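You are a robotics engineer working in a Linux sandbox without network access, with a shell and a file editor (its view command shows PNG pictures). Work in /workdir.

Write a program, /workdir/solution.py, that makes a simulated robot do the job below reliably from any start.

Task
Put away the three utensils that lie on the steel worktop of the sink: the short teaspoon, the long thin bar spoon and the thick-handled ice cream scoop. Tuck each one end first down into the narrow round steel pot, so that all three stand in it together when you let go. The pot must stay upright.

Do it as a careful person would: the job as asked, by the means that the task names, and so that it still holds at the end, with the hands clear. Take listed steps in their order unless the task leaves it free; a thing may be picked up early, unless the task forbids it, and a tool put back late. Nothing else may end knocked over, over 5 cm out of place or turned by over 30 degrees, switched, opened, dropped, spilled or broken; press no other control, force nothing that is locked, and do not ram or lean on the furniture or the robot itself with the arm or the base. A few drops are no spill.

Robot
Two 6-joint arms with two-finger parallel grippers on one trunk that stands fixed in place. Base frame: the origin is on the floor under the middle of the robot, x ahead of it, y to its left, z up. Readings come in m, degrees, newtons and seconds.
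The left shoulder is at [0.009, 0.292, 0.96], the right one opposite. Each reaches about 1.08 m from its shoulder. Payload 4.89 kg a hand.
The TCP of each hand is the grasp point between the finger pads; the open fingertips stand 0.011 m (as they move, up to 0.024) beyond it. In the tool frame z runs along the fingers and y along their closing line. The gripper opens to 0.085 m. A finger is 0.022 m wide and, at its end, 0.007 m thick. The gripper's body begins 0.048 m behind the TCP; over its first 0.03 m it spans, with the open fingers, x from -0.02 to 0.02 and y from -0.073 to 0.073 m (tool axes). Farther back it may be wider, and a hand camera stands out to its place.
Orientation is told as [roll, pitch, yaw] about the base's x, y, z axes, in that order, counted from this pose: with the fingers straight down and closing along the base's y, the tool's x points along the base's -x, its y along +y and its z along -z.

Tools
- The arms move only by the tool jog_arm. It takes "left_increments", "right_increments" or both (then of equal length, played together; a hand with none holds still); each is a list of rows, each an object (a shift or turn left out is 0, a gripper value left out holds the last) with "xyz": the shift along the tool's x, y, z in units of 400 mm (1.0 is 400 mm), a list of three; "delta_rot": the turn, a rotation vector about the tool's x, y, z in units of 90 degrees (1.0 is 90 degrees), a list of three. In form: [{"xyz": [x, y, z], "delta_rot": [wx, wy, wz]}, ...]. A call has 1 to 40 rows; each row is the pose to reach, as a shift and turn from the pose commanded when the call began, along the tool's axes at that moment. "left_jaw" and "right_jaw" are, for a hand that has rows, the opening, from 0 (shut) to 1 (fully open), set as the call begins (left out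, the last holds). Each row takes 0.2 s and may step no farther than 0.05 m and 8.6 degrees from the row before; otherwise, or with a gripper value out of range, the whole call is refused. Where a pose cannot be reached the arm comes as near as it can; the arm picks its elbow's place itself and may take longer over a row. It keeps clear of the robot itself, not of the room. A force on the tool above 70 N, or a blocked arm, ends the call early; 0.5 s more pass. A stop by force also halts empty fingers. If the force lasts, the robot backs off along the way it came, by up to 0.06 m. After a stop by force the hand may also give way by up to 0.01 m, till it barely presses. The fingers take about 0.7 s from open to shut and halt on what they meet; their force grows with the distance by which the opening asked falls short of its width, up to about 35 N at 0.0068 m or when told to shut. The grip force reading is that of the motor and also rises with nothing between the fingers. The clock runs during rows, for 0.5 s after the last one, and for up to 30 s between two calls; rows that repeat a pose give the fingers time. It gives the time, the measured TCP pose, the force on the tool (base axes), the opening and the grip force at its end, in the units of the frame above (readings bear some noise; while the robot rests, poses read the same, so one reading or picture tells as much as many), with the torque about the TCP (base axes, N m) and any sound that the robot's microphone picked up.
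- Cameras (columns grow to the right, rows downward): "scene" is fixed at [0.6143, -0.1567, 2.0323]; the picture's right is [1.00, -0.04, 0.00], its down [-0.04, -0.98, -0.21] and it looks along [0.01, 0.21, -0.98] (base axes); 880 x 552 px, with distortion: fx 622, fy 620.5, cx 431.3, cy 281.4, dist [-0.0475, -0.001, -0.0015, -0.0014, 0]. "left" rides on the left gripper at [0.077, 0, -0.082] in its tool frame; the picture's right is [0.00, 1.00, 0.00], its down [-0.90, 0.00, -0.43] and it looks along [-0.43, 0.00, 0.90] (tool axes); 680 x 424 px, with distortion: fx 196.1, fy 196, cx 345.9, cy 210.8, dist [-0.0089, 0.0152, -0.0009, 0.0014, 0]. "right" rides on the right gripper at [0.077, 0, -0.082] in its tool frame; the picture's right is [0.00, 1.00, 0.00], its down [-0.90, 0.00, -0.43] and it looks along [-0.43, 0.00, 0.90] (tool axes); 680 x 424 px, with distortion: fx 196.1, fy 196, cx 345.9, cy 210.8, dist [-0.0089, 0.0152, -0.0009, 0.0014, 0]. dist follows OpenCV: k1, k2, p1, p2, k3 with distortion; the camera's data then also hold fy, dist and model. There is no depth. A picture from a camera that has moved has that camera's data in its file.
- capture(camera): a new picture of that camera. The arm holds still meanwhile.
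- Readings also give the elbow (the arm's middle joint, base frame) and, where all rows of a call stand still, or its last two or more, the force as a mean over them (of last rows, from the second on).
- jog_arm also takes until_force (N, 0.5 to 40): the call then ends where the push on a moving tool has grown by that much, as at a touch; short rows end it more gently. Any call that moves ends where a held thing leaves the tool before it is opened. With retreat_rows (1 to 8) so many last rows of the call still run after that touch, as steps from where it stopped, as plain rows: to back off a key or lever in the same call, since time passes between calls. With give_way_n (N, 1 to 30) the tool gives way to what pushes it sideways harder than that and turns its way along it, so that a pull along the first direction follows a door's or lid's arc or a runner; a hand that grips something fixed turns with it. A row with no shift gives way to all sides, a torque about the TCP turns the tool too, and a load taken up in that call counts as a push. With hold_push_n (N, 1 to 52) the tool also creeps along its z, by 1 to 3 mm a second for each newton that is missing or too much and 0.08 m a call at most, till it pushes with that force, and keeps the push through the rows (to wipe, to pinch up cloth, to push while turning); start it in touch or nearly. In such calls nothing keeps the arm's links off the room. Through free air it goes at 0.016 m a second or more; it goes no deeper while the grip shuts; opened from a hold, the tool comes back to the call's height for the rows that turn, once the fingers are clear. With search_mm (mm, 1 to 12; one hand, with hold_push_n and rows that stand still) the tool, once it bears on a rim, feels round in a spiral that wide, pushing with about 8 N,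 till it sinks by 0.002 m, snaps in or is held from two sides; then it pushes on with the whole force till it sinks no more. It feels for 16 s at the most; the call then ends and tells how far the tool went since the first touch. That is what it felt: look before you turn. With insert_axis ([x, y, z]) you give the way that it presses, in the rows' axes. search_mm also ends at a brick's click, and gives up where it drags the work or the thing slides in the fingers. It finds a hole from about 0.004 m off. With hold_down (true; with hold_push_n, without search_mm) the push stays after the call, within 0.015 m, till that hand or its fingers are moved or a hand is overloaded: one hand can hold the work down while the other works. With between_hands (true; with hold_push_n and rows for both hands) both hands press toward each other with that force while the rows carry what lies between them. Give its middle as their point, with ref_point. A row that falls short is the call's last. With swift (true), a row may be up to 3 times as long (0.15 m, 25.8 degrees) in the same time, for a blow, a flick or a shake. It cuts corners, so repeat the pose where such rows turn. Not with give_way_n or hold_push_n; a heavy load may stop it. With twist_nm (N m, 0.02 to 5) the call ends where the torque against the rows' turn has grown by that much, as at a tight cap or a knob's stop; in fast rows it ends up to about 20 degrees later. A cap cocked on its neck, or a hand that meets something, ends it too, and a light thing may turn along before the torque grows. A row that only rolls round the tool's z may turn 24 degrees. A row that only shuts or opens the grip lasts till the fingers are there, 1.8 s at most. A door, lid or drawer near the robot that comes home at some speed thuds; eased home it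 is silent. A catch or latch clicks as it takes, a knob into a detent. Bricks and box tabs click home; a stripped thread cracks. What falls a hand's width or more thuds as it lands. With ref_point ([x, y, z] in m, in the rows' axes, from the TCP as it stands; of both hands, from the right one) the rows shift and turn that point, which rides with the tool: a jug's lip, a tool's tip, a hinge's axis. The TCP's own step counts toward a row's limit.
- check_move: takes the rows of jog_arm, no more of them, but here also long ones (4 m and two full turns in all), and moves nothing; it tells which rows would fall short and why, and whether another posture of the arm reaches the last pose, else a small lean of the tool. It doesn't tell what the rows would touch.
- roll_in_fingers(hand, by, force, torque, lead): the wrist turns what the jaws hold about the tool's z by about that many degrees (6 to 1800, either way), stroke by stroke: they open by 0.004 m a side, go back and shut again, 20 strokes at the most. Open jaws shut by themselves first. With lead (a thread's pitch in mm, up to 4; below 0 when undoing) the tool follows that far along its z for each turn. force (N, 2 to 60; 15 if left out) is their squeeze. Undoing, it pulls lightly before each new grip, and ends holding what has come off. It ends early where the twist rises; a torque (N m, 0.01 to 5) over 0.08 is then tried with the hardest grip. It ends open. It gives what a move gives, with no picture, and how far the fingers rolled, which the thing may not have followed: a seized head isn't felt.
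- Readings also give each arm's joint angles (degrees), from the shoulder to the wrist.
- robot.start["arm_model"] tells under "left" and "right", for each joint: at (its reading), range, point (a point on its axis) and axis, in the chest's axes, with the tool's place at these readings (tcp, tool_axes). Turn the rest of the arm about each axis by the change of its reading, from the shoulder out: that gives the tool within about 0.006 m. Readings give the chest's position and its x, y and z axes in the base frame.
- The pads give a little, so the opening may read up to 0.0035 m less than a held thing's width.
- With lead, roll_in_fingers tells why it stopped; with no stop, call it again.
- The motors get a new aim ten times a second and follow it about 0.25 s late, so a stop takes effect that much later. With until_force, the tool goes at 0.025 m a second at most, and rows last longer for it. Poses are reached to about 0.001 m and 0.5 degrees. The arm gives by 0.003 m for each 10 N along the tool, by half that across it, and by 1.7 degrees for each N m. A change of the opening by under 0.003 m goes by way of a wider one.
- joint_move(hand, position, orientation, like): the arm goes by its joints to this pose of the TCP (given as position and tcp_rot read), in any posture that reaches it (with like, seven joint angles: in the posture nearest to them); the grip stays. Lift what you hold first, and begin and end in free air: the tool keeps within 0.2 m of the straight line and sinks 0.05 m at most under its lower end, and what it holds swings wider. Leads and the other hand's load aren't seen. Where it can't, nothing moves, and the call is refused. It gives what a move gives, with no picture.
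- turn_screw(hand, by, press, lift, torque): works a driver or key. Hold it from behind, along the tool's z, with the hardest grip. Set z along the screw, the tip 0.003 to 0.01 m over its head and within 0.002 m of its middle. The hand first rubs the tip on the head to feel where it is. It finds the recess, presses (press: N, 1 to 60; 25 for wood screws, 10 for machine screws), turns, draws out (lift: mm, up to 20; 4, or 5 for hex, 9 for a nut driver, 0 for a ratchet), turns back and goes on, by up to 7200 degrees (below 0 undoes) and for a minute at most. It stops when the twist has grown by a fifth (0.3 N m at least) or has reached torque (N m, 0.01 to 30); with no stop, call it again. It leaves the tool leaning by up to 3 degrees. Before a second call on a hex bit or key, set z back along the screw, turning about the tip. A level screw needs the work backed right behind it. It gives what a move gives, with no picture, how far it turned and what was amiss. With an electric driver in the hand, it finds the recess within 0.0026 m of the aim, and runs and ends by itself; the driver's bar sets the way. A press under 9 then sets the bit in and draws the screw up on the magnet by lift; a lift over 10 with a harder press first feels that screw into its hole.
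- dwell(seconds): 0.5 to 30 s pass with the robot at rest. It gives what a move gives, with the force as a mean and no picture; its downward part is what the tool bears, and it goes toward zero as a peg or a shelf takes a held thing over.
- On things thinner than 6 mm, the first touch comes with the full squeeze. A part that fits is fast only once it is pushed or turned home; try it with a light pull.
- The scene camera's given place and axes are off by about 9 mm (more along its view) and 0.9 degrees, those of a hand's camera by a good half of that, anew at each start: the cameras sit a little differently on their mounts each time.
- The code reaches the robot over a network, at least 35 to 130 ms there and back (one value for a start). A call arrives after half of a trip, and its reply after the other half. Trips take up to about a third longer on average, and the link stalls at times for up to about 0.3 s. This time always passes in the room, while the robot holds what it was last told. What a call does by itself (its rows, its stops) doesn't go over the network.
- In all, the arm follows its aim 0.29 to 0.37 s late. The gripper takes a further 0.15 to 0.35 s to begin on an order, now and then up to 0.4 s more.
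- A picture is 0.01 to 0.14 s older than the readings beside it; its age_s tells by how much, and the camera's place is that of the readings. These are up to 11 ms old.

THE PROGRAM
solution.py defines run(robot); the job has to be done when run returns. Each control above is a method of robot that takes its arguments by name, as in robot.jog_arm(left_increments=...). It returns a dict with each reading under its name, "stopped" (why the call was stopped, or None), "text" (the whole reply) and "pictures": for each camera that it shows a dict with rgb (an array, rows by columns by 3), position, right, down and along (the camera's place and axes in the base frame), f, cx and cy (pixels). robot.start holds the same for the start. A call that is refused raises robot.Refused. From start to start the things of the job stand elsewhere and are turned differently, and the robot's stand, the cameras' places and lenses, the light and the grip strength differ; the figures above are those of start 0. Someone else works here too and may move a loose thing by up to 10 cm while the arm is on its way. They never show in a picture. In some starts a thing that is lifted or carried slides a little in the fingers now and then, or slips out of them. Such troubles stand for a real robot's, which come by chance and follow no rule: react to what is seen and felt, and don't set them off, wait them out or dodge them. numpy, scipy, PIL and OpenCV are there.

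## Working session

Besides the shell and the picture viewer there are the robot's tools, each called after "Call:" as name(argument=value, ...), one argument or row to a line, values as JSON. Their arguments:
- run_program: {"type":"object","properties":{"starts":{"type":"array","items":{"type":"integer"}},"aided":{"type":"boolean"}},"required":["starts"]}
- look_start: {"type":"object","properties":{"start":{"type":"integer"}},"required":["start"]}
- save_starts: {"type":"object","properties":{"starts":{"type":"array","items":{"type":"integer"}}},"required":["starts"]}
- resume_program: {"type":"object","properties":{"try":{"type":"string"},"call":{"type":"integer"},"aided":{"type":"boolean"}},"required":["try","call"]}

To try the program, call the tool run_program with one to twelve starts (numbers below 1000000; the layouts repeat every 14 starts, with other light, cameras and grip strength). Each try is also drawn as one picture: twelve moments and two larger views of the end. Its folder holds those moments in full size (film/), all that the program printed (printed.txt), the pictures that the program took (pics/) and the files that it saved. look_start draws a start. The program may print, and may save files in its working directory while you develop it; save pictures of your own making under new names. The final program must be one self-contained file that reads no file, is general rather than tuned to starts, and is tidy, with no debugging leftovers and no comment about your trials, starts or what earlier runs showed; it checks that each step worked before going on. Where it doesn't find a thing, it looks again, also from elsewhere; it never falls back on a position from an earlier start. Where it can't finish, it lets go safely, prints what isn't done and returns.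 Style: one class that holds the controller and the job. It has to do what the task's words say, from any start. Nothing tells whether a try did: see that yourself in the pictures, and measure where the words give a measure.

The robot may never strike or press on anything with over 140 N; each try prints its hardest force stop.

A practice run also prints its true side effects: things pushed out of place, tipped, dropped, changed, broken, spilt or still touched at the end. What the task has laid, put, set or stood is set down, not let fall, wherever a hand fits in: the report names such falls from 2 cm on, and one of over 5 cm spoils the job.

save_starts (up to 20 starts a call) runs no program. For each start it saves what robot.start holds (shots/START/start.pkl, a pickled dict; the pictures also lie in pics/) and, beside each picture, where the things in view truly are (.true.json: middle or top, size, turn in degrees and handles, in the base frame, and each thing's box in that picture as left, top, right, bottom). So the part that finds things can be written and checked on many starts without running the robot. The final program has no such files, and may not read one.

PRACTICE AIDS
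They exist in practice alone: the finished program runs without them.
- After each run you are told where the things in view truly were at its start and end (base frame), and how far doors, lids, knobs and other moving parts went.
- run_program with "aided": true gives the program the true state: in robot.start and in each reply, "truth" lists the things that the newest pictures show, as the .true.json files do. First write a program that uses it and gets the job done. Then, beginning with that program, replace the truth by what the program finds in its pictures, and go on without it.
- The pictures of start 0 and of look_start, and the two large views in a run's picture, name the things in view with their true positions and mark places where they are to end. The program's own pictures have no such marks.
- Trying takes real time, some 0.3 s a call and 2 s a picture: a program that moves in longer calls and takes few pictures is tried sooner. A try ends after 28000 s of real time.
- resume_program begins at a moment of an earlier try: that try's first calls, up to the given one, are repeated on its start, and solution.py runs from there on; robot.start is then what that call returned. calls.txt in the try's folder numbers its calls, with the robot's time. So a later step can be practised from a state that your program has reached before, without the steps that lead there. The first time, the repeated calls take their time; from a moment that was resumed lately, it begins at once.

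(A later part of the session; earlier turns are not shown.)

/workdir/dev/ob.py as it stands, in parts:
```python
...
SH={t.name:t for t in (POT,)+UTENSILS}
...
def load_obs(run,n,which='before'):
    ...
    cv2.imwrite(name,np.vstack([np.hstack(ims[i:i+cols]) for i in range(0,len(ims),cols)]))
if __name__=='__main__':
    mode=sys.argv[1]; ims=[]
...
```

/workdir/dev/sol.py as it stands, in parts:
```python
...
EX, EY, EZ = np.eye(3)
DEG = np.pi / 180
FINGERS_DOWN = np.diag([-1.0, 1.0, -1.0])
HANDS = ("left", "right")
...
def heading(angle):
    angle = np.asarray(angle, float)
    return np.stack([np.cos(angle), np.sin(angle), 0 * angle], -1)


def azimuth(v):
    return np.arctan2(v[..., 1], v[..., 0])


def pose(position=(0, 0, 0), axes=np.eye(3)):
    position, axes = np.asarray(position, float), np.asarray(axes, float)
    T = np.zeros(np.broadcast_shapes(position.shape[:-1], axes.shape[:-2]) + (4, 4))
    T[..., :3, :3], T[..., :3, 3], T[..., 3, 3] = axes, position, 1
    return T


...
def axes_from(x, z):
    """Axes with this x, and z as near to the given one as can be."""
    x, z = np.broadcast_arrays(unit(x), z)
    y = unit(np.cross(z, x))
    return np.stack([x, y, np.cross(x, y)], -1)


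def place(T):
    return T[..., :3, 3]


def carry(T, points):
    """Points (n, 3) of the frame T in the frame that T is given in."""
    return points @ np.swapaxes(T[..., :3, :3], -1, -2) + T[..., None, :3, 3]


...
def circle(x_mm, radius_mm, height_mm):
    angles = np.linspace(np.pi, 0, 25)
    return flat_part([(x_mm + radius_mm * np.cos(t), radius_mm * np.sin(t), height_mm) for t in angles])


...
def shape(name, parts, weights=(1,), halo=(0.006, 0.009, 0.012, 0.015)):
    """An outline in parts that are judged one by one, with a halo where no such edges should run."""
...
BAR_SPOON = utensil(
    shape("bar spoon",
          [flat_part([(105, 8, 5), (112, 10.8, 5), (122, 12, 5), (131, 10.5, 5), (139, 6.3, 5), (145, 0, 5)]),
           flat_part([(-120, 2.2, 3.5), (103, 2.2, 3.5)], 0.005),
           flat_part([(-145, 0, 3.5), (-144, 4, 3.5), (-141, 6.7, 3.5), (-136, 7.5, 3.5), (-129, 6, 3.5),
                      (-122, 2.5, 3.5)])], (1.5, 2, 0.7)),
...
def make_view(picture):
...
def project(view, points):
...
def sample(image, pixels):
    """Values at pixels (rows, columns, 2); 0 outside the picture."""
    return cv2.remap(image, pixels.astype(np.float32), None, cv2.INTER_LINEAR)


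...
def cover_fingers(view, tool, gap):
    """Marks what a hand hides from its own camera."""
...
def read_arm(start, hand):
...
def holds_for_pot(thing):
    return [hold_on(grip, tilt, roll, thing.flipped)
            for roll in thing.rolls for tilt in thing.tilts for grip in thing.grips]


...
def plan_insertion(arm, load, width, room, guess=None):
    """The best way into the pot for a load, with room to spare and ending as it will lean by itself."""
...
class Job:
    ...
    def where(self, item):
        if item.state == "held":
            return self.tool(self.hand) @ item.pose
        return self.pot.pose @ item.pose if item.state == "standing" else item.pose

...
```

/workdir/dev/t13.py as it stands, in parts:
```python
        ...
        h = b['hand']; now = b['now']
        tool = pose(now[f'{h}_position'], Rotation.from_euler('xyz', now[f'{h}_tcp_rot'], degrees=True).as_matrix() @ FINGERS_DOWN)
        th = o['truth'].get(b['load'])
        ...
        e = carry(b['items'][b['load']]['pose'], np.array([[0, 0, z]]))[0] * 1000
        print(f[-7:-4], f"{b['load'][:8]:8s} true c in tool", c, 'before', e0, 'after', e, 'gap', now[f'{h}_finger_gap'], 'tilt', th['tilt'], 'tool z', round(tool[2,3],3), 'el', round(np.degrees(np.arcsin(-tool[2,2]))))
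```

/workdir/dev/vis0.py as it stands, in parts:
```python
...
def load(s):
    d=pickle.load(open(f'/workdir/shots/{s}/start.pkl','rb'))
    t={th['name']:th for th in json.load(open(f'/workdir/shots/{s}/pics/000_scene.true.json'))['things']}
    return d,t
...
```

Call:
run_program(
  starts=[8,0,2,4,7,9],
  aided=true,
)

```text
start 8: the program ran to its end; ended at 158 s after 79 calls; force stops 0; side effects: none; picture: runs/009_start8/film.png
truly, at the start (base frame, m): ice cream scoop middle [0.879, -0.032, 0.923], turned -73.0 degrees; steel spoon pot middle [0.764, 0.268, 0.96], turned -144.0 degrees; teaspoon middle [0.916, 0.379, 0.918], turned -124.0 degrees; bar spoon middle [0.668, 0.123, 0.914], turned -87.0 degrees
truly, at the end (base frame, m): ice cream scoop middle [0.879, -0.032, 0.923], turned -73.0 degrees; steel spoon pot middle [0.764, 0.268, 0.96], turned -144.0 degrees; teaspoon middle [0.872, 0.402, 0.917], turned 169.0 degrees; bar spoon middle [0.671, 0.123, 0.914], turned -87.0 degrees; tap lever middle [1.178, 0.64, 0.982], turned to 0.0 degrees (shut 0.0, open 40.0)
truly, parts that move: top sink unit drawer slides from 0 (shut) to 475 (open) mm: 0 at the start, 0 to 0 on the way, 0 at the end; second sink unit drawer slides from 0 (shut) to 475 (open) mm: 0 at the start, 0 to 0 on the way, 0 at the end; spray bottle trigger turns from 0 (shut) to 20 (open) degrees: -0 at the start, -0 to -0 on the way, -0 at the end; tap lever turns from 0 (shut) to 40 (open) degrees: 0 at the start, 0 to 0 on the way, 0 at the end; tap spout turns from 0 (shut) to 60 (open) degrees: 0 at the start, 0 to 0 on the way, 0 at the end
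unreachable ice cream scoop
TRIAL t=19.4 bar spoon left (0.055, 0, True) roll 0 tilt 0 c [-54.7   0.   20.9] gap 0.0039
     step 0 t=21.1 x001 c [-54.2  -0.7  51.1] tilt 0 gap 0.0 
unreachable ice cream scoop
TRIAL t=28.8 bar spoon left (0.055, 0, True) roll 0 tilt 0 c [-54.6   0.5  21.9] gap 0.0039
TRIAL t=73.0 teaspoon left (0.046, 12, False) roll 0 tilt 12 c [45.1 -0.9 27.9] gap 0.0279
TRIAL t=98.8 teaspoon left (0.046, 12, False) roll 12 tilt 24 c [44.3  7.7 31.9] gap 0.0044
     step 2 t=105.3 x009 c [43.2  7.4 35.2] tilt 29 gap 0.0038 
unreachable ice cream scoop
TRIAL t=120.8 bar spoon left (0.055, 0, True) roll 0 tilt 0 c [-54.4  -0.7  20.6] gap 0.0039
     step 0 t=122.5 x011 c [-54.2  -1.3  50.6] tilt 0 gap 0.0 
TRIAL t=135.4 teaspoon left (0.046, 12, True) roll 12 tilt 12 c [-44.   -0.3  31.9] gap 0.0282
     step 2 t=141.8 x014 c [-44.   -1.4  33.7] tilt 14 gap 0.0282 
     step 7 t=149.7 x015 c [-43.   -3.1  35.1] tilt 14 gap 0.0282

start 0: the program ran to its end; ended at 165 s after 77 calls; force stops 0; side effects: scoop on the floor; picture: runs/009_start0/film.png
truly, at the start (base frame, m): ice cream scoop middle [0.874, -0.265, 0.923], turned -179.0 degrees; steel spoon pot middle [0.846, -0.108, 0.96], turned -103.0 degrees; teaspoon middle [0.753, 0.303, 0.917], turned 127.0 degrees; bar spoon middle [0.738, -0.04, 0.914], turned 104.0 degrees
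truly, at the end (base frame, m): ice cream scoop middle [0.251, -0.464, 0.013], turned -49.0 degrees; steel spoon pot middle [0.846, -0.108, 0.96], turned -103.0 degrees; teaspoon middle [0.751, 0.3, 0.917], turned 128.0 degrees; bar spoon middle [0.736, -0.042, 0.914], turned 104.0 degrees
truly, parts that move: spray bottle trigger turns from 0 (shut) to 20 (open) degrees: -0 at the start, -0 to -0 on the way, -0 at the end; top sink unit drawer slides from 0 (shut) to 475 (open) mm: 0 at the start, 0 to 0 on the way, 0 at the end; second sink unit drawer slides from 0 (shut) to 475 (open) mm: 0 at the start, 0 to 0 on the way, 0 at the end
TRIAL t=19.6 ice cream scoop right (0.028, 12, True) roll 0 tilt 25 c [-44.6  16.6  40.9] gap 0.0094
     step 0 t=21.4 x001 c [-35.8  33.5  41.2] tilt 33 gap 0.0052 
TRIAL t=37.6 bar spoon left (0.055, 0, True) roll 0 tilt 0 c [-53.6  -0.3  21.8] gap 0.0041
TRIAL t=77.7 ice cream scoop right (0.028, 12, False) roll 0 tilt 14 c [-163.9   -0.4  908.5] gap 0.0
     step 0 t=79.4 x005 c [-170.1    0.1  937.7] tilt 14 gap 0.0 
TRIAL t=93.5 bar spoon left (0.055, 0, True) roll 0 tilt 0 c [-54.9   0.2  21.5] gap 0.0039
     step 8 t=105.5 x008 c [-54.4  -0.1  27.9] tilt 4 gap 0.0039 
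TRIAL t=127.0 teaspoon left (0.046, 12, False) roll 0 tilt 0 c [44.5 -0.4 28.5] gap 0.0285
TRIAL t=161.8 teaspoon left (0.046, 12, False) roll 12 tilt 37 c [44.4 12.6 33.6] gap 0.0054
     step 0 t=163.6 x013 c [37.8 -3.1 61.8] tilt 13 gap 0.0 
^^^^^^^^^^^^^^^^^^
  File "solution.py", line 832, in send
    raise RuntimeError(f"the {hand} hand did not get there: {stopped or 'it fell short'}")
RuntimeError: the left hand did not get there: stopped in row 1 (left hand): the held thing left the tool; the commanded pose is now the measured one

start 2: the program ran to its end; ended at 341 s after 163 calls; force stops 0; side effects: none; picture: runs/009_start2/film.png
truly, at the start (base frame, m): ice cream scoop middle [0.819, -0.25, 0.923], turned -110.0 degrees; steel spoon pot middle [0.841, 0.101, 0.96], turned 139.0 degrees; teaspoon middle [0.771, 0.261, 0.917], turned 67.0 degrees; bar spoon middle [0.68, -0.004, 0.914], turned -67.0 degrees
truly, at the end (base frame, m): ice cream scoop middle [0.882, -0.25, 0.923], turned -122.0 degrees; steel spoon pot middle [0.841, 0.101, 0.96], turned 139.0 degrees; teaspoon middle [0.76, 0.262, 0.917], turned 64.0 degrees; bar spoon middle [0.68, -0.004, 0.914], turned -67.0 degrees; top sink unit drawer middle [0.875, -0.03, 0.787], slid to 0.0 (shut 0.0, open 0.475)
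truly, parts that move: spray bottle trigger turns from 0 (shut) to 20 (open) degrees: -0 at the start, -0 to -0 on the way, -0 at the end; top sink unit drawer slides from 0 (shut) to 475 (open) mm: 0 at the start, 0 to 0 on the way, 0 at the end; second sink unit drawer slides from 0 (shut) to 475 (open) mm: 0 at the start, 0 to 0 on the way, 0 at the end
TRIAL t=19.0 ice cream scoop right (0.028, 12, False) roll 0 tilt 5 c [29.1  0.7 20.2] gap 0.0188
TRIAL t=53.1 bar spoon left (0.055, 0, True) roll 0 tilt 1 c [-55.1  -0.3  21.2] gap 0.0038
TRIAL t=95.7 ice cream scoop right (0.028, 12, True) roll 0 tilt 1 c [-28.1  -0.5  19.3] gap 0.0187
TRIAL t=129.8 bar spoon left (0.055, 0, True) roll 0 tilt 1 c [-55.3  -0.3  21.3] gap 0.0038
TRIAL t=168.4 teaspoon left (0.046, 12, False) roll 0 tilt 2 c [45.6  0.1 28.8] gap 0.0282
TRIAL t=204.1 teaspoon left (0.046, 12, False) roll 12 tilt 25 c [45.  11.3 36.9] gap 0.0037
TRIAL t=242.1 ice cream scoop right (0.028, 12, True) roll 0 tilt 1 c [-27.8  -0.2  19. ] gap 0.0183
TRIAL t=275.5 bar spoon left (0.055, 0, True) roll 0 tilt 1 c [-54.8  -0.3  20.5] gap 0.0039
TRIAL t=314.2 teaspoon left (0.046, 12, False) roll 12 tilt 13 c [44.8  0.7 32.3] gap 0.0283

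start 4: the program ran to its end; ended at 350 s after 169 calls; force stops 0; side effects: none; picture: runs/009_start4/film.png
truly, at the start (base frame, m): ice cream scoop middle [0.728, -0.235, 0.923], turned -45.0 degrees; steel spoon pot middle [0.897, -0.011, 0.96], turned -174.0 degrees; teaspoon middle [0.85, 0.172, 0.917], turned 107.0 degrees; bar spoon middle [0.717, 0.244, 0.914], turned 65.0 degrees
truly, at the end (base frame, m): ice cream scoop middle [0.766, -0.201, 0.923], turned -40.0 degrees; steel spoon pot middle [0.897, -0.011, 0.96], turned -174.0 degrees; teaspoon middle [0.847, 0.166, 0.917], turned 112.0 degrees; bar spoon middle [0.716, 0.244, 0.914], turned 65.0 degrees; top sink unit drawer middle [0.825, 0.02, 0.787], slid to 0.0 (shut 0.0, open 0.475); spray bottle trigger middle [0.988, -0.055, 1.135], turned to -0.0 degrees (shut 0.0, open 20.0); spray bottle middle [1.0, -0.09, 1.045], turned -70.0 degrees; second sink unit drawer middle [0.825, 0.02, 0.641], slid to 0.0 (shut 0.0, open 0.475)
truly, parts that move: top sink unit drawer slides from 0 (shut) to 475 (open) mm: 0 at the start, 0 to 0 on the way, 0 at the end; spray bottle trigger turns from 0 (shut) to 20 (open) degrees: -0 at the start, -0 to -0 on the way, -0 at the end; second sink unit drawer slides from 0 (shut) to 475 (open) mm: 0 at the start, 0 to 0 on the way, 0 at the end
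TRIAL t=18.5 ice cream scoop right (0.028, 12, False) roll 0 tilt 0 c [26.2 -0.5 19.5] gap 0.0178
TRIAL t=60.4 bar spoon left (0.055, 0, True) roll 0 tilt 0 c [-55.2   0.1  20.2] gap 0.0041
TRIAL t=103.2 ice cream scoop right (0.028, 12, False) roll 0 tilt 1 c [28.7  0.1 19.7] gap 0.0186
TRIAL t=145.1 bar spoon left (0.055, 0, True) roll 0 tilt 0 c [-56.2  -0.7  21.1] gap 0.004
TRIAL t=186.4 teaspoon left (0.046, 12, False) roll 0 tilt 0 c [44.3 -0.5 28.4] gap 0.0283
TRIAL t=212.4 teaspoon left (0.046, 12, False) roll 12 tilt 33 c [45.   9.  31.6] gap 0.0044
TRIAL t=240.2 ice cream scoop right (0.028, 12, False) roll 0 tilt 0 c [28.3  0.4 19.4] gap 0.0182
TRIAL t=281.9 bar spoon left (0.055, 0, True) roll 0 tilt 0 c [-54.2  -0.1  20.3] gap 0.0042
TRIAL t=323.1 teaspoon left (0.046, 12, False) roll 12 tilt 61 c [46.6 -7.9 30.7] gap 0.0063

start 7: the program ran to its end; ended at 323 s after 159 calls; force stops 0; side effects: none; picture: runs/009_start7/film.png
truly, at the start (base frame, m): ice cream scoop middle [0.683, -0.052, 0.923], turned 122.0 degrees; steel spoon pot middle [0.95, 0.299, 0.96], turned -138.0 degrees; teaspoon middle [0.747, 0.419, 0.917], turned 39.0 degrees; bar spoon middle [0.682, 0.195, 0.914], turned 64.0 degrees
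truly, at the end (base frame, m): ice cream scoop middle [0.696, -0.12, 0.923], turned 122.0 degrees; steel spoon pot middle [0.95, 0.299, 0.96], turned -138.0 degrees; teaspoon middle [0.75, 0.394, 0.917], turned 11.0 degrees; bar spoon middle [0.681, 0.195, 0.914], turned 64.0 degrees
truly, parts that move: top sink unit drawer slides from 0 (shut) to 475 (open) mm: 0 at the start, 0 to 0 on the way, 0 at the end; second sink unit drawer slides from 0 (shut) to 475 (open) mm: 0 at the start, 0 to 0 on the way, 0 at the end; spray bottle trigger turns from 0 (shut) to 20 (open) degrees: -0 at the start, -0 to -0 on the way, -0 at the end; tap spout turns from 0 (shut) to 60 (open) degrees: 0 at the start, 0 to 0 on the way, 0 at the end
TRIAL t=19.5 ice cream scoop left (0.028, 12, False) roll 0 tilt 0 c [27.   0.2 19.1] gap 0.0181
     step 7 t=33.6 x002 c [25.1  0.5 22.9] tilt 6 gap 0.0181 
TRIAL t=57.6 bar spoon left (0.055, 0, True) roll 0 tilt 2 c [-55.4  -0.5  20.8] gap 0.0038
     step 7 t=76.0 x006 c [-55.9  -0.4  23.1] tilt 2 gap 0.0038 
TRIAL t=101.1 ice cream scoop left (0.028, 12, False) roll 0 tilt 2 c [31.3 -0.5 19.8] gap 0.019
TRIAL t=135.2 bar spoon left (0.055, 0, True) roll 0 tilt 3 c [-55.3  -0.3  20.9] gap 0.004
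TRIAL t=174.7 teaspoon left (0.046, 12, False) roll 0 tilt 0 c [43.9 -0.4 28.6] gap 0.0284
     step 3 t=183.7 x014 c [43.2 -1.3 30.5] tilt 33 gap 0.0277 
     step 5 t=188.7 x016 c [44.9  6.  31.2] tilt 85 gap 0.0101 
     step 7 t=193.8 x017 c [43.4  6.6 33.7] tilt 87 gap 0.0101 
TRIAL t=208.3 teaspoon left (0.046, 12, False) roll 12 tilt 31 c [44.9  9.9 32.7] gap 0.0044
     1 the left hand did not get there: stopped in row 6 (left hand): the held thing left the too
     step 1 t=212.2 x019 c [ 33.3 -21.8 100.7] tilt 5 gap 0.0 
TRIAL t=223.6 ice cream scoop left (0.028, 12, False) roll 0 tilt 1 c [27.4 -0.9 19. ] gap 0.0187
TRIAL t=257.1 bar spoon left (0.055, 0, True) roll 0 tilt 5 c [-55.9  -0.4  21. ] gap 0.0042
TRIAL t=295.9 teaspoon left (0.046, 12, False) roll 12 tilt 44 c [ 43.5 -11.   34.1] gap 0.0062

start 9: the program ran to its end; ended at 311 s after 154 calls; force stops 0; side effects: none; picture: runs/009_start9/film.png
truly, at the start (base frame, m): ice cream scoop middle [0.848, -0.02, 0.923], turned 111.0 degrees; steel spoon pot middle [0.816, 0.158, 0.96], turned -79.0 degrees; teaspoon middle [0.687, 0.334, 0.917], turned -14.0 degrees; bar spoon middle [0.71, -0.05, 0.914], turned -95.0 degrees
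truly, at the end (base frame, m): ice cream scoop middle [0.777, -0.017, 0.923], turned 81.0 degrees; steel spoon pot middle [0.816, 0.158, 0.96], turned -79.0 degrees; teaspoon middle [0.687, 0.338, 0.917], turned -18.0 degrees; bar spoon middle [0.713, -0.051, 0.914], turned -95.0 degrees
truly, parts that move: top sink unit drawer slides from 0 (shut) to 475 (open) mm: 0 at the start, 0 to 0 on the way, 0 at the end; second sink unit drawer slides from 0 (shut) to 475 (open) mm: 0 at the start, 0 to 0 on the way, 0 at the end
TRIAL t=21.9 ice cream scoop left (0.028, 12, False) roll 0 tilt 2 c [27.5  0.3 18.7] gap 0.0182
TRIAL t=50.1 bar spoon left (0.055, 0, True) roll 0 tilt 0 c [-55.1   0.3  20.8] gap 0.0039
TRIAL t=81.9 ice cream scoop left (0.028, 12, False) roll 0 tilt 0 c [28.   0.1 19.2] gap 0.0184
TRIAL t=109.8 bar spoon left (0.055, 0, True) roll 0 tilt 0 c [-54.9  -0.3  20.8] gap 0.004
TRIAL t=144.7 teaspoon left (0.046, 12, False) roll 0 tilt 2 c [43.7 -0.7 28.4] gap 0.0285
TRIAL t=180.9 teaspoon left (0.046, 12, False) roll 12 tilt 46 c [44.6  9.5 33.3] gap 0.006
TRIAL t=220.6 ice cream scoop left (0.028, 12, False) roll 0 tilt 1 c [27.4  0.4 20.1] gap 0.0183
TRIAL t=248.3 bar spoon left (0.055, 0, True) roll 0 tilt 0 c [-54.9   0.3  21. ] gap 0.004
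TRIAL t=283.5 teaspoon left (0.046, 12, False) roll 12 tilt 12 c [44.4  1.2 32.7] gap 0.0287
```

```bash
cd /workdir/dev; python - <<'E'
import pickle,glob,json
from vis0 import load
for s in (0,2,4,7,9):
    print('start',s, {k:(v['centre'][:2],v['yaw']) for k,v in load(s)[1].items() if 'scoop' in k})
    for f in sorted(glob.glob(f'/workdir/runs/009_start{s}/x*.pkl')):
        d=pickle.load(open(f,'rb'))
        if d['tag']=='above' or 'scoop' in d['name'] and s==0:
            t=d['truth']['ice cream scoop']; print('  ',f[-8:-4],d['tag'],d['name'][:5],'scoop',t['centre'],t['yaw'],t['tilt'], 'tool',d['tool'][:3,3].round(3))
E
for s in 0 3 6 8; do python - <<E
import pickle,glob
last={}
for f in sorted(glob.glob('/workdir/runs/006_start$s/obs*.pkl')):
    d=pickle.load(open(f,'rb'))
    for k,it in d['after']['items'].items():
        t=d['truth'].get(k)
        if not t: continue
        if it['state']!='lying': last.pop(k,None); continue
        if k in last and max(abs(a-b) for a,b in zip(last[k],t['centre']))>0.004: print($s,f[-10:-4],k,last[k],t['centre'],t['tilt'],d['after']['now']['time'])
        last[k]=t['centre']
E
done
```

```text
start 0 {'ice cream scoop': ([0.874, -0.265], -179.0)}
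   x000 above ice c scoop [0.955, -0.305, 0.923] 180.0 13 tool [ 0.835 -0.267  0.975]
   x001 changed ice c scoop [0.967, -0.271, 0.944] -135.0 33 tool [ 0.923 -0.305  0.977]
   x002 above bar s scoop [0.413, -0.417, 1.209] -134.0 43 tool [0.725 0.013 0.976]
   x004 above ice c scoop [0.251, -0.464, 0.013] -49.0 14 tool [ 0.386 -0.446  0.974]
   x005 changed ice c scoop [0.251, -0.464, 0.013] -49.0 14 tool [ 0.271 -0.487  0.966]
   x006 above bar s scoop [0.251, -0.464, 0.013] -49.0 14 tool [0.724 0.014 0.973]
   x009 above teasp scoop [0.251, -0.464, 0.013] -49.0 14 tool [0.718 0.349 0.976]
   x012 above teasp scoop [0.251, -0.464, 0.013] -49.0 14 tool [0.728 0.357 0.977]
start 2 {'ice cream scoop': ([0.819, -0.25], -110.0)}
   x000 above ice c scoop [0.881, -0.251, 0.923] -122.0 1 tool [ 0.806 -0.287  0.976]
   x002 above bar s scoop [0.882, -0.249, 0.923] -122.0 1 tool [ 0.7   -0.055  0.975]
   x005 above ice c scoop [0.882, -0.249, 0.923] -122.0 1 tool [ 0.861 -0.283  0.977]
   x007 above bar s scoop [0.882, -0.25, 0.923] -122.0 1 tool [ 0.702 -0.055  0.976]
   x010 above teasp scoop [0.882, -0.25, 0.923] -122.0 1 tool [0.796 0.313 0.975]
   x013 above teasp scoop [0.882, -0.25, 0.923] -122.0 1 tool [0.805 0.311 0.977]
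   x016 above ice c scoop [0.882, -0.25, 0.923] -122.0 1 tool [ 0.86  -0.283  0.975]
   x018 above bar s scoop [0.882, -0.25, 0.923] -122.0 1 tool [ 0.704 -0.054  0.975]
   x021 above teasp scoop [0.882, -0.25, 0.923] -122.0 1 tool [0.774 0.322 0.977]
start 4 {'ice cream scoop': ([0.728, -0.235], -45.0)}
   x000 above ice c scoop [0.728, -0.235, 0.923] -45.0 0 tool [ 0.756 -0.263  0.974]
   x003 above bar s scoop [0.728, -0.235, 0.923] -45.0 0 tool [0.74  0.293 0.973]
   x006 above ice c scoop [0.767, -0.2, 0.923] -39.0 1 tool [ 0.754 -0.264  0.974]
   x009 above bar s scoop [0.767, -0.201, 0.923] -39.0 0 tool [0.742 0.296 0.976]
   x012 above teasp scoop [0.767, -0.201, 0.923] -39.0 0 tool [0.833 0.228 0.975]
   x014 above teasp scoop [0.767, -0.201, 0.923] -39.0 0 tool [0.846 0.229 0.977]
   x016 above ice c scoop [0.767, -0.201, 0.923] -39.0 0 tool [ 0.797 -0.225  0.974]
   x019 above bar s scoop [0.766, -0.201, 0.923] -40.0 0 tool [0.738 0.293 0.974]
   x022 above teasp scoop [0.766, -0.201, 0.923] -40.0 0 tool [0.812 0.219 0.978]
start 7 {'ice cream scoop': ([0.683, -0.052], 122.0)}
   x000 above ice c scoop [0.683, -0.052, 0.923] 122.0 0 tool [ 0.662 -0.019  0.975]
   x003 above bar s scoop [0.682, -0.051, 0.923] 122.0 1 tool [0.706 0.245 0.974]
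   x007 above ice c scoop [0.694, -0.116, 0.923] 121.0 0 tool [ 0.662 -0.018  0.975]
   x009 above bar s scoop [0.696, -0.119, 0.923] 121.0 1 tool [0.706 0.245 0.976]
   x012 above teasp scoop [0.696, -0.119, 0.923] 121.0 1 tool [0.792 0.455 0.975]
   x018 above teasp scoop [0.696, -0.119, 0.923] 121.0 1 tool [0.801 0.434 0.977]
   x020 above ice c scoop [0.696, -0.119, 0.923] 121.0 1 tool [ 0.675 -0.086  0.976]
   x022 above bar s scoop [0.696, -0.12, 0.923] 122.0 1 tool [0.704 0.244 0.974]
   x025 above teasp scoop [0.696, -0.12, 0.923] 122.0 1 tool [0.804 0.422 0.978]
start 9 {'ice cream scoop': ([0.848, -0.02], 111.0)}
   x000 above ice c scoop [0.778, -0.017, 0.923] 82.0 8 tool [0.834 0.017 0.975]
   x002 above bar s scoop [0.777, -0.016, 0.923] 82.0 0 tool [ 0.705 -0.105  0.976]
   x005 above ice c scoop [0.777, -0.016, 0.923] 82.0 0 tool [0.783 0.023 0.974]
   x007 above bar s scoop [0.777, -0.017, 0.923] 82.0 1 tool [ 0.706 -0.106  0.975]
   x010 above teasp scoop [0.777, -0.017, 0.923] 82.0 1 tool [0.74  0.319 0.976]
   x013 above teasp scoop [0.777, -0.017, 0.923] 82.0 1 tool [0.74  0.308 0.978]
   x016 above ice c scoop [0.777, -0.017, 0.923] 82.0 1 tool [0.782 0.022 0.974]
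   x018 above bar s scoop [0.777, -0.017, 0.923] 81.0 1 tool [ 0.708 -0.106  0.974]
   x021 above teasp scoop [0.777, -0.017, 0.923] 81.0 1 tool [0.744 0.334 0.977]
0 obs005 ice cream scoop [0.789, 0.069, 0.923] [0.818, 0.019, 0.923] 1 67.3
3 obs015 pot [0.685, 0.081, 0.96] [0.692, 0.075, 0.96] 0 185.9
6 obs003 ice cream scoop [0.749, 0.113, 0.923] [0.702, 0.075, 0.923] 2 28.2
8 obs022 teaspoon [0.916, 0.379, 0.918] [0.885, 0.397, 0.918] 176 230.7
```

View /workdir/runs/009_start0/film.png

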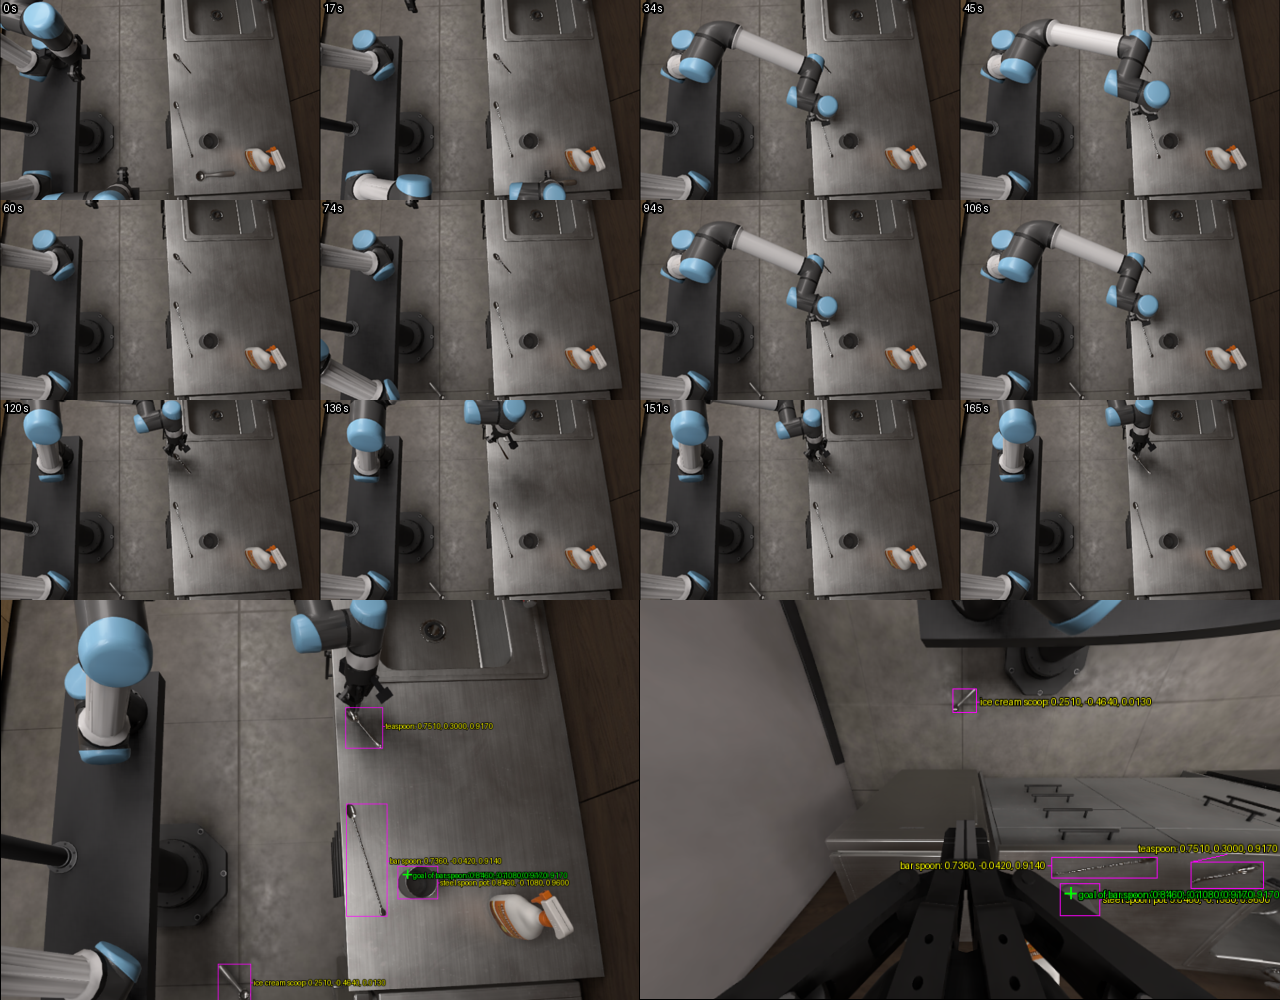

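```bash
cd /workdir/dev; cat > t14.py <<'E'
from ob import *
for run,n in (('6.0',28),('6.8',37),('6.6',16)):
    job,d=load_obs(run,n,'after'); it=job.items['bar spoon']
    room=job.room(without=it,arms=False)
    print(run,'pot',room.pot, 'posts',len(room.posts),[ (k,v.state, round(np.degrees(azimuth(job.where(v)[:3,0])))) for k,v in job.items.items()])
    for hand in HANDS:
        for hold in holds_for_pot(BAR_SPOON):
            load=Record(shape=BAR_SPOON,pose=np.linalg.inv(hold.tool))
            out=[]
            for r in (room,Record(posts=room.posts,pot=room.pot,balls=[])):
                p=plan_insertion(job.arms[hand],load,hold.width,r); out.append(round(p.cost,1))
            print('  ',hand,hold.kind,out)
E
python t14.py; python - <<'E'
import sys; sys.path.insert(0,'/workdir/dev')
from ob import *
s0=pickle.load(open('/workdir/shots/0/start.pkl','rb'))
for h in HANDS: a=read_arm(s0,h); print(h,a.limits/DEG,a.base,a.offsets,a.upper,a.fore,a.wrist,a.tool); print(s0['arm_model'][h]['range'])
E
```

```text
6.0 pot [ 0.84 -0.11  0.91] posts 1 [('pot', 'lying', 0), ('bar spoon', 'lying', 104), ('ice cream scoop', 'standing', -3), ('teaspoon', 'lying', -1)]
   left (0.055, 0, True) [inf, np.float64(0.2)]
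   left (0.03, 0, True) [inf, np.float64(0.2)]
   right (0.055, 0, True) [inf, np.float64(0.2)]
   right (0.03, 0, True) [inf, np.float64(0.2)]
6.8 pot [0.76 0.27 0.91] posts 1 [('pot', 'lying', 0), ('bar spoon', 'lying', -86), ('ice cream scoop', 'standing', -59), ('teaspoon', 'standing', -29)]
   left (0.055, 0, True) [inf, np.float64(0.2)]
   left (0.03, 0, True) [inf, np.float64(0.2)]
   right (0.055, 0, True) [inf, np.float64(0.2)]
   right (0.03, 0, True) [inf, np.float64(0.2)]
6.6 pot [0.87 0.16 0.91] posts 1 [('pot', 'lying', 0), ('bar spoon', 'lying', 179), ('ice cream scoop', 'standing', 61), ('teaspoon', 'standing', 177)]
   left (0.055, 0, True) [inf, np.float64(0.2)]
   left (0.03, 0, True) [inf, np.float64(0.2)]
   right (0.055, 0, True) [inf, np.float64(0.2)]
   right (0.03, 0, True) [np.float64(4.0), np.float64(0.2)]
left [[-165.  165.]
 [ -90.  107.]
 [  15.  159.]
 [ -61.  268.]
 [  25.  155.]
 [-170.  170.]] [0.06 0.42 0.96] [-0.14 -0.01 -0.13] 0.4250035761047067 0.3919641571915882 0.10003038631487982 0.24210370999999975
[[-170.0, 170.0], [-95.0, 112.0], [0.0, 0.0], [2.0, 164.0], [-66.0, 273.0], [-170.0, 170.0], [-175.0, 175.0]]
right [[-165.  165.]
 [ -90.  107.]
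 [  15.  159.]
 [ -61.  268.]
 [  25.  155.]
 [-170.  170.]] [ 0.06 -0.42  0.96] [0.14 0.01 0.13] 0.4249820154040701 0.3920742193794946 0.10002010847954575 0.24210998999999975
[[-170.0, 170.0], [-95.0, 112.0], [0.0, 0.0], [2.0, 164.0], [-66.0, 273.0], [-170.0, 170.0], [-175.0, 175.0]]
```

```bash
cd /workdir/dev; cat > cal.py <<'E'
# pictures with true poses, for calibrating outlines
from ob import *
H={'teaspoon':.007,'ice cream scoop':.013,'bar spoon':.0035}
def true_pose(th): return pose(np.array(th['centre'])-H[th['name']]*EZ,axes_from(heading(th['yaw']*DEG),EZ))
def mk(pic,tool,mount,gap):
    pic=dict(pic)
    if pic['rgb'].ndim<3: pic['rgb']=cv2.imdecode(pic['rgb'],1)
    v=make_view(pic); v.pose=tool@mount; v.tool=tool; v.mount=mount; cover_fingers(v,tool,gap); return v
def gather():
    out={k:[] for k in H}
    for f in sorted(glob.glob('/workdir/runs/00[79]*/x*.pkl')):
        d=pickle.load(open(f,'rb')); tag=d.get('tag')
        if tag is None and d['state']!='lying': continue
        v=mk(d['pic'],d['tool'],d['mount'],d['gap'])
        if tag=='above': ok=True
        if tag=='changed': ok=False
        for k in H:
            th=d['truth'].get(k)
            if not th: continue
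            if k==d['name'] and tag in('held','changed'):
                T=d['tool']@d['pose']; c=carry(T,np.array([[0,0,H[k]]]))[0]
                if tag=='held' and np.linalg.norm(c-th['centre'])<0.0025 and (k!='teaspoon' or d['gap']>0.028): out[k].append((f[14:],v,T,'held'))
            elif th['tilt']<=1 and np.linalg.norm(place(v.pose)-th['centre'])<0.3 and (k==d['name']): out[k].append((f[14:],v,true_pose(th),'lying'))
    for f in sorted(glob.glob('/workdir/runs/00[56]*/obs*.pkl')):
        d=pickle.load(open(f,'rb')); s=d['after']; h=d['cam']; now=s['now']
        if 'start6' in f and int(f[-7:-4])>22: continue
        tool=pose(now[f'{h}_position'],Rotation.from_euler('xyz',now[f'{h}_tcp_rot'],degrees=True).as_matrix()@FINGERS_DOWN)
        v=mk(d['pic'],tool,s['mounts'][h],now[f'{h}_finger_gap'])
        for k in H:
            th=d['truth'].get(k); it=s['items'][k]
            if th and it['state']=='lying' and it['shown'] and th['tilt']<=1 and np.linalg.norm(place(v.pose)-th['centre'])<0.33: out[k].append((f[14:],v,true_pose(th),'lying'))
    return out
if __name__=='__main__':
    G=gather()
    for k,L in G.items():
        print(k,len(L),sum(x[3]=='held' for x in L))
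        # mean picture, rectified into the utensil's frame
        rows=[]
        for kind in('lying','held'):
            for z in ({'t':(0.002,0.007,0.012),'i':(0.013,0.025),'b':(0.004,)}[k[0]]):
                half=0.155 if k[0]=='b' else 0.105
                x,y=np.meshgrid(np.linspace(-half,half,1550),np.arange(-0.03,0.03,half/775) if k[0]=='i' else np.arange(-0.018,0.018,half/775))
                P=np.dstack([x,y,0*x+z]); acc=0; n=0
                for f,v,T,kd in L:
                    if kd!=kind or np.linalg.norm(place(v.pose)-place(T))>0.22: continue
                    px=project(v,carry(T,P.reshape(-1,3))).reshape(P.shape[:2]+(2,)); c=sample(v.clear,px)
                    acc=acc+np.linalg.norm(sample(v.edges,px),axis=-1)*c; n=n+c
                im=cv2.cvtColor(np.clip(acc/np.maximum(n,1)*230,0,255).astype(np.uint8),cv2.COLOR_GRAY2BGR)
                o=SH[k].outline; pts=(o[...,:2]+o[...,3:]).mean(1)
                for p,zz in zip(pts,o[...,2].mean(1)):
                    if abs(zz-z)<0.0035: cv2.circle(im,(int(round((p[0]+half)/half*775)),int(round((p[1]-y[0,0])/half*775))),1,(0,0,255),-1)
                cv2.putText(im,f'{kind} z{z}',(5,20),0,0.6,(0,255,0),1); rows.append(im)
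        cv2.imwrite(f'/workdir/m_{k[0]}.png',np.vstack(rows))
E
python cal.py; python -c "
import cv2,numpy as np
cv2.imwrite('/workdir/m0.png',np.vstack([cv2.imread(f'/workdir/m_{k}.png') for k in 'ib']))"
```

```text
teaspoon 41 13
ice cream scoop 48 14
bar spoon 82 28
```

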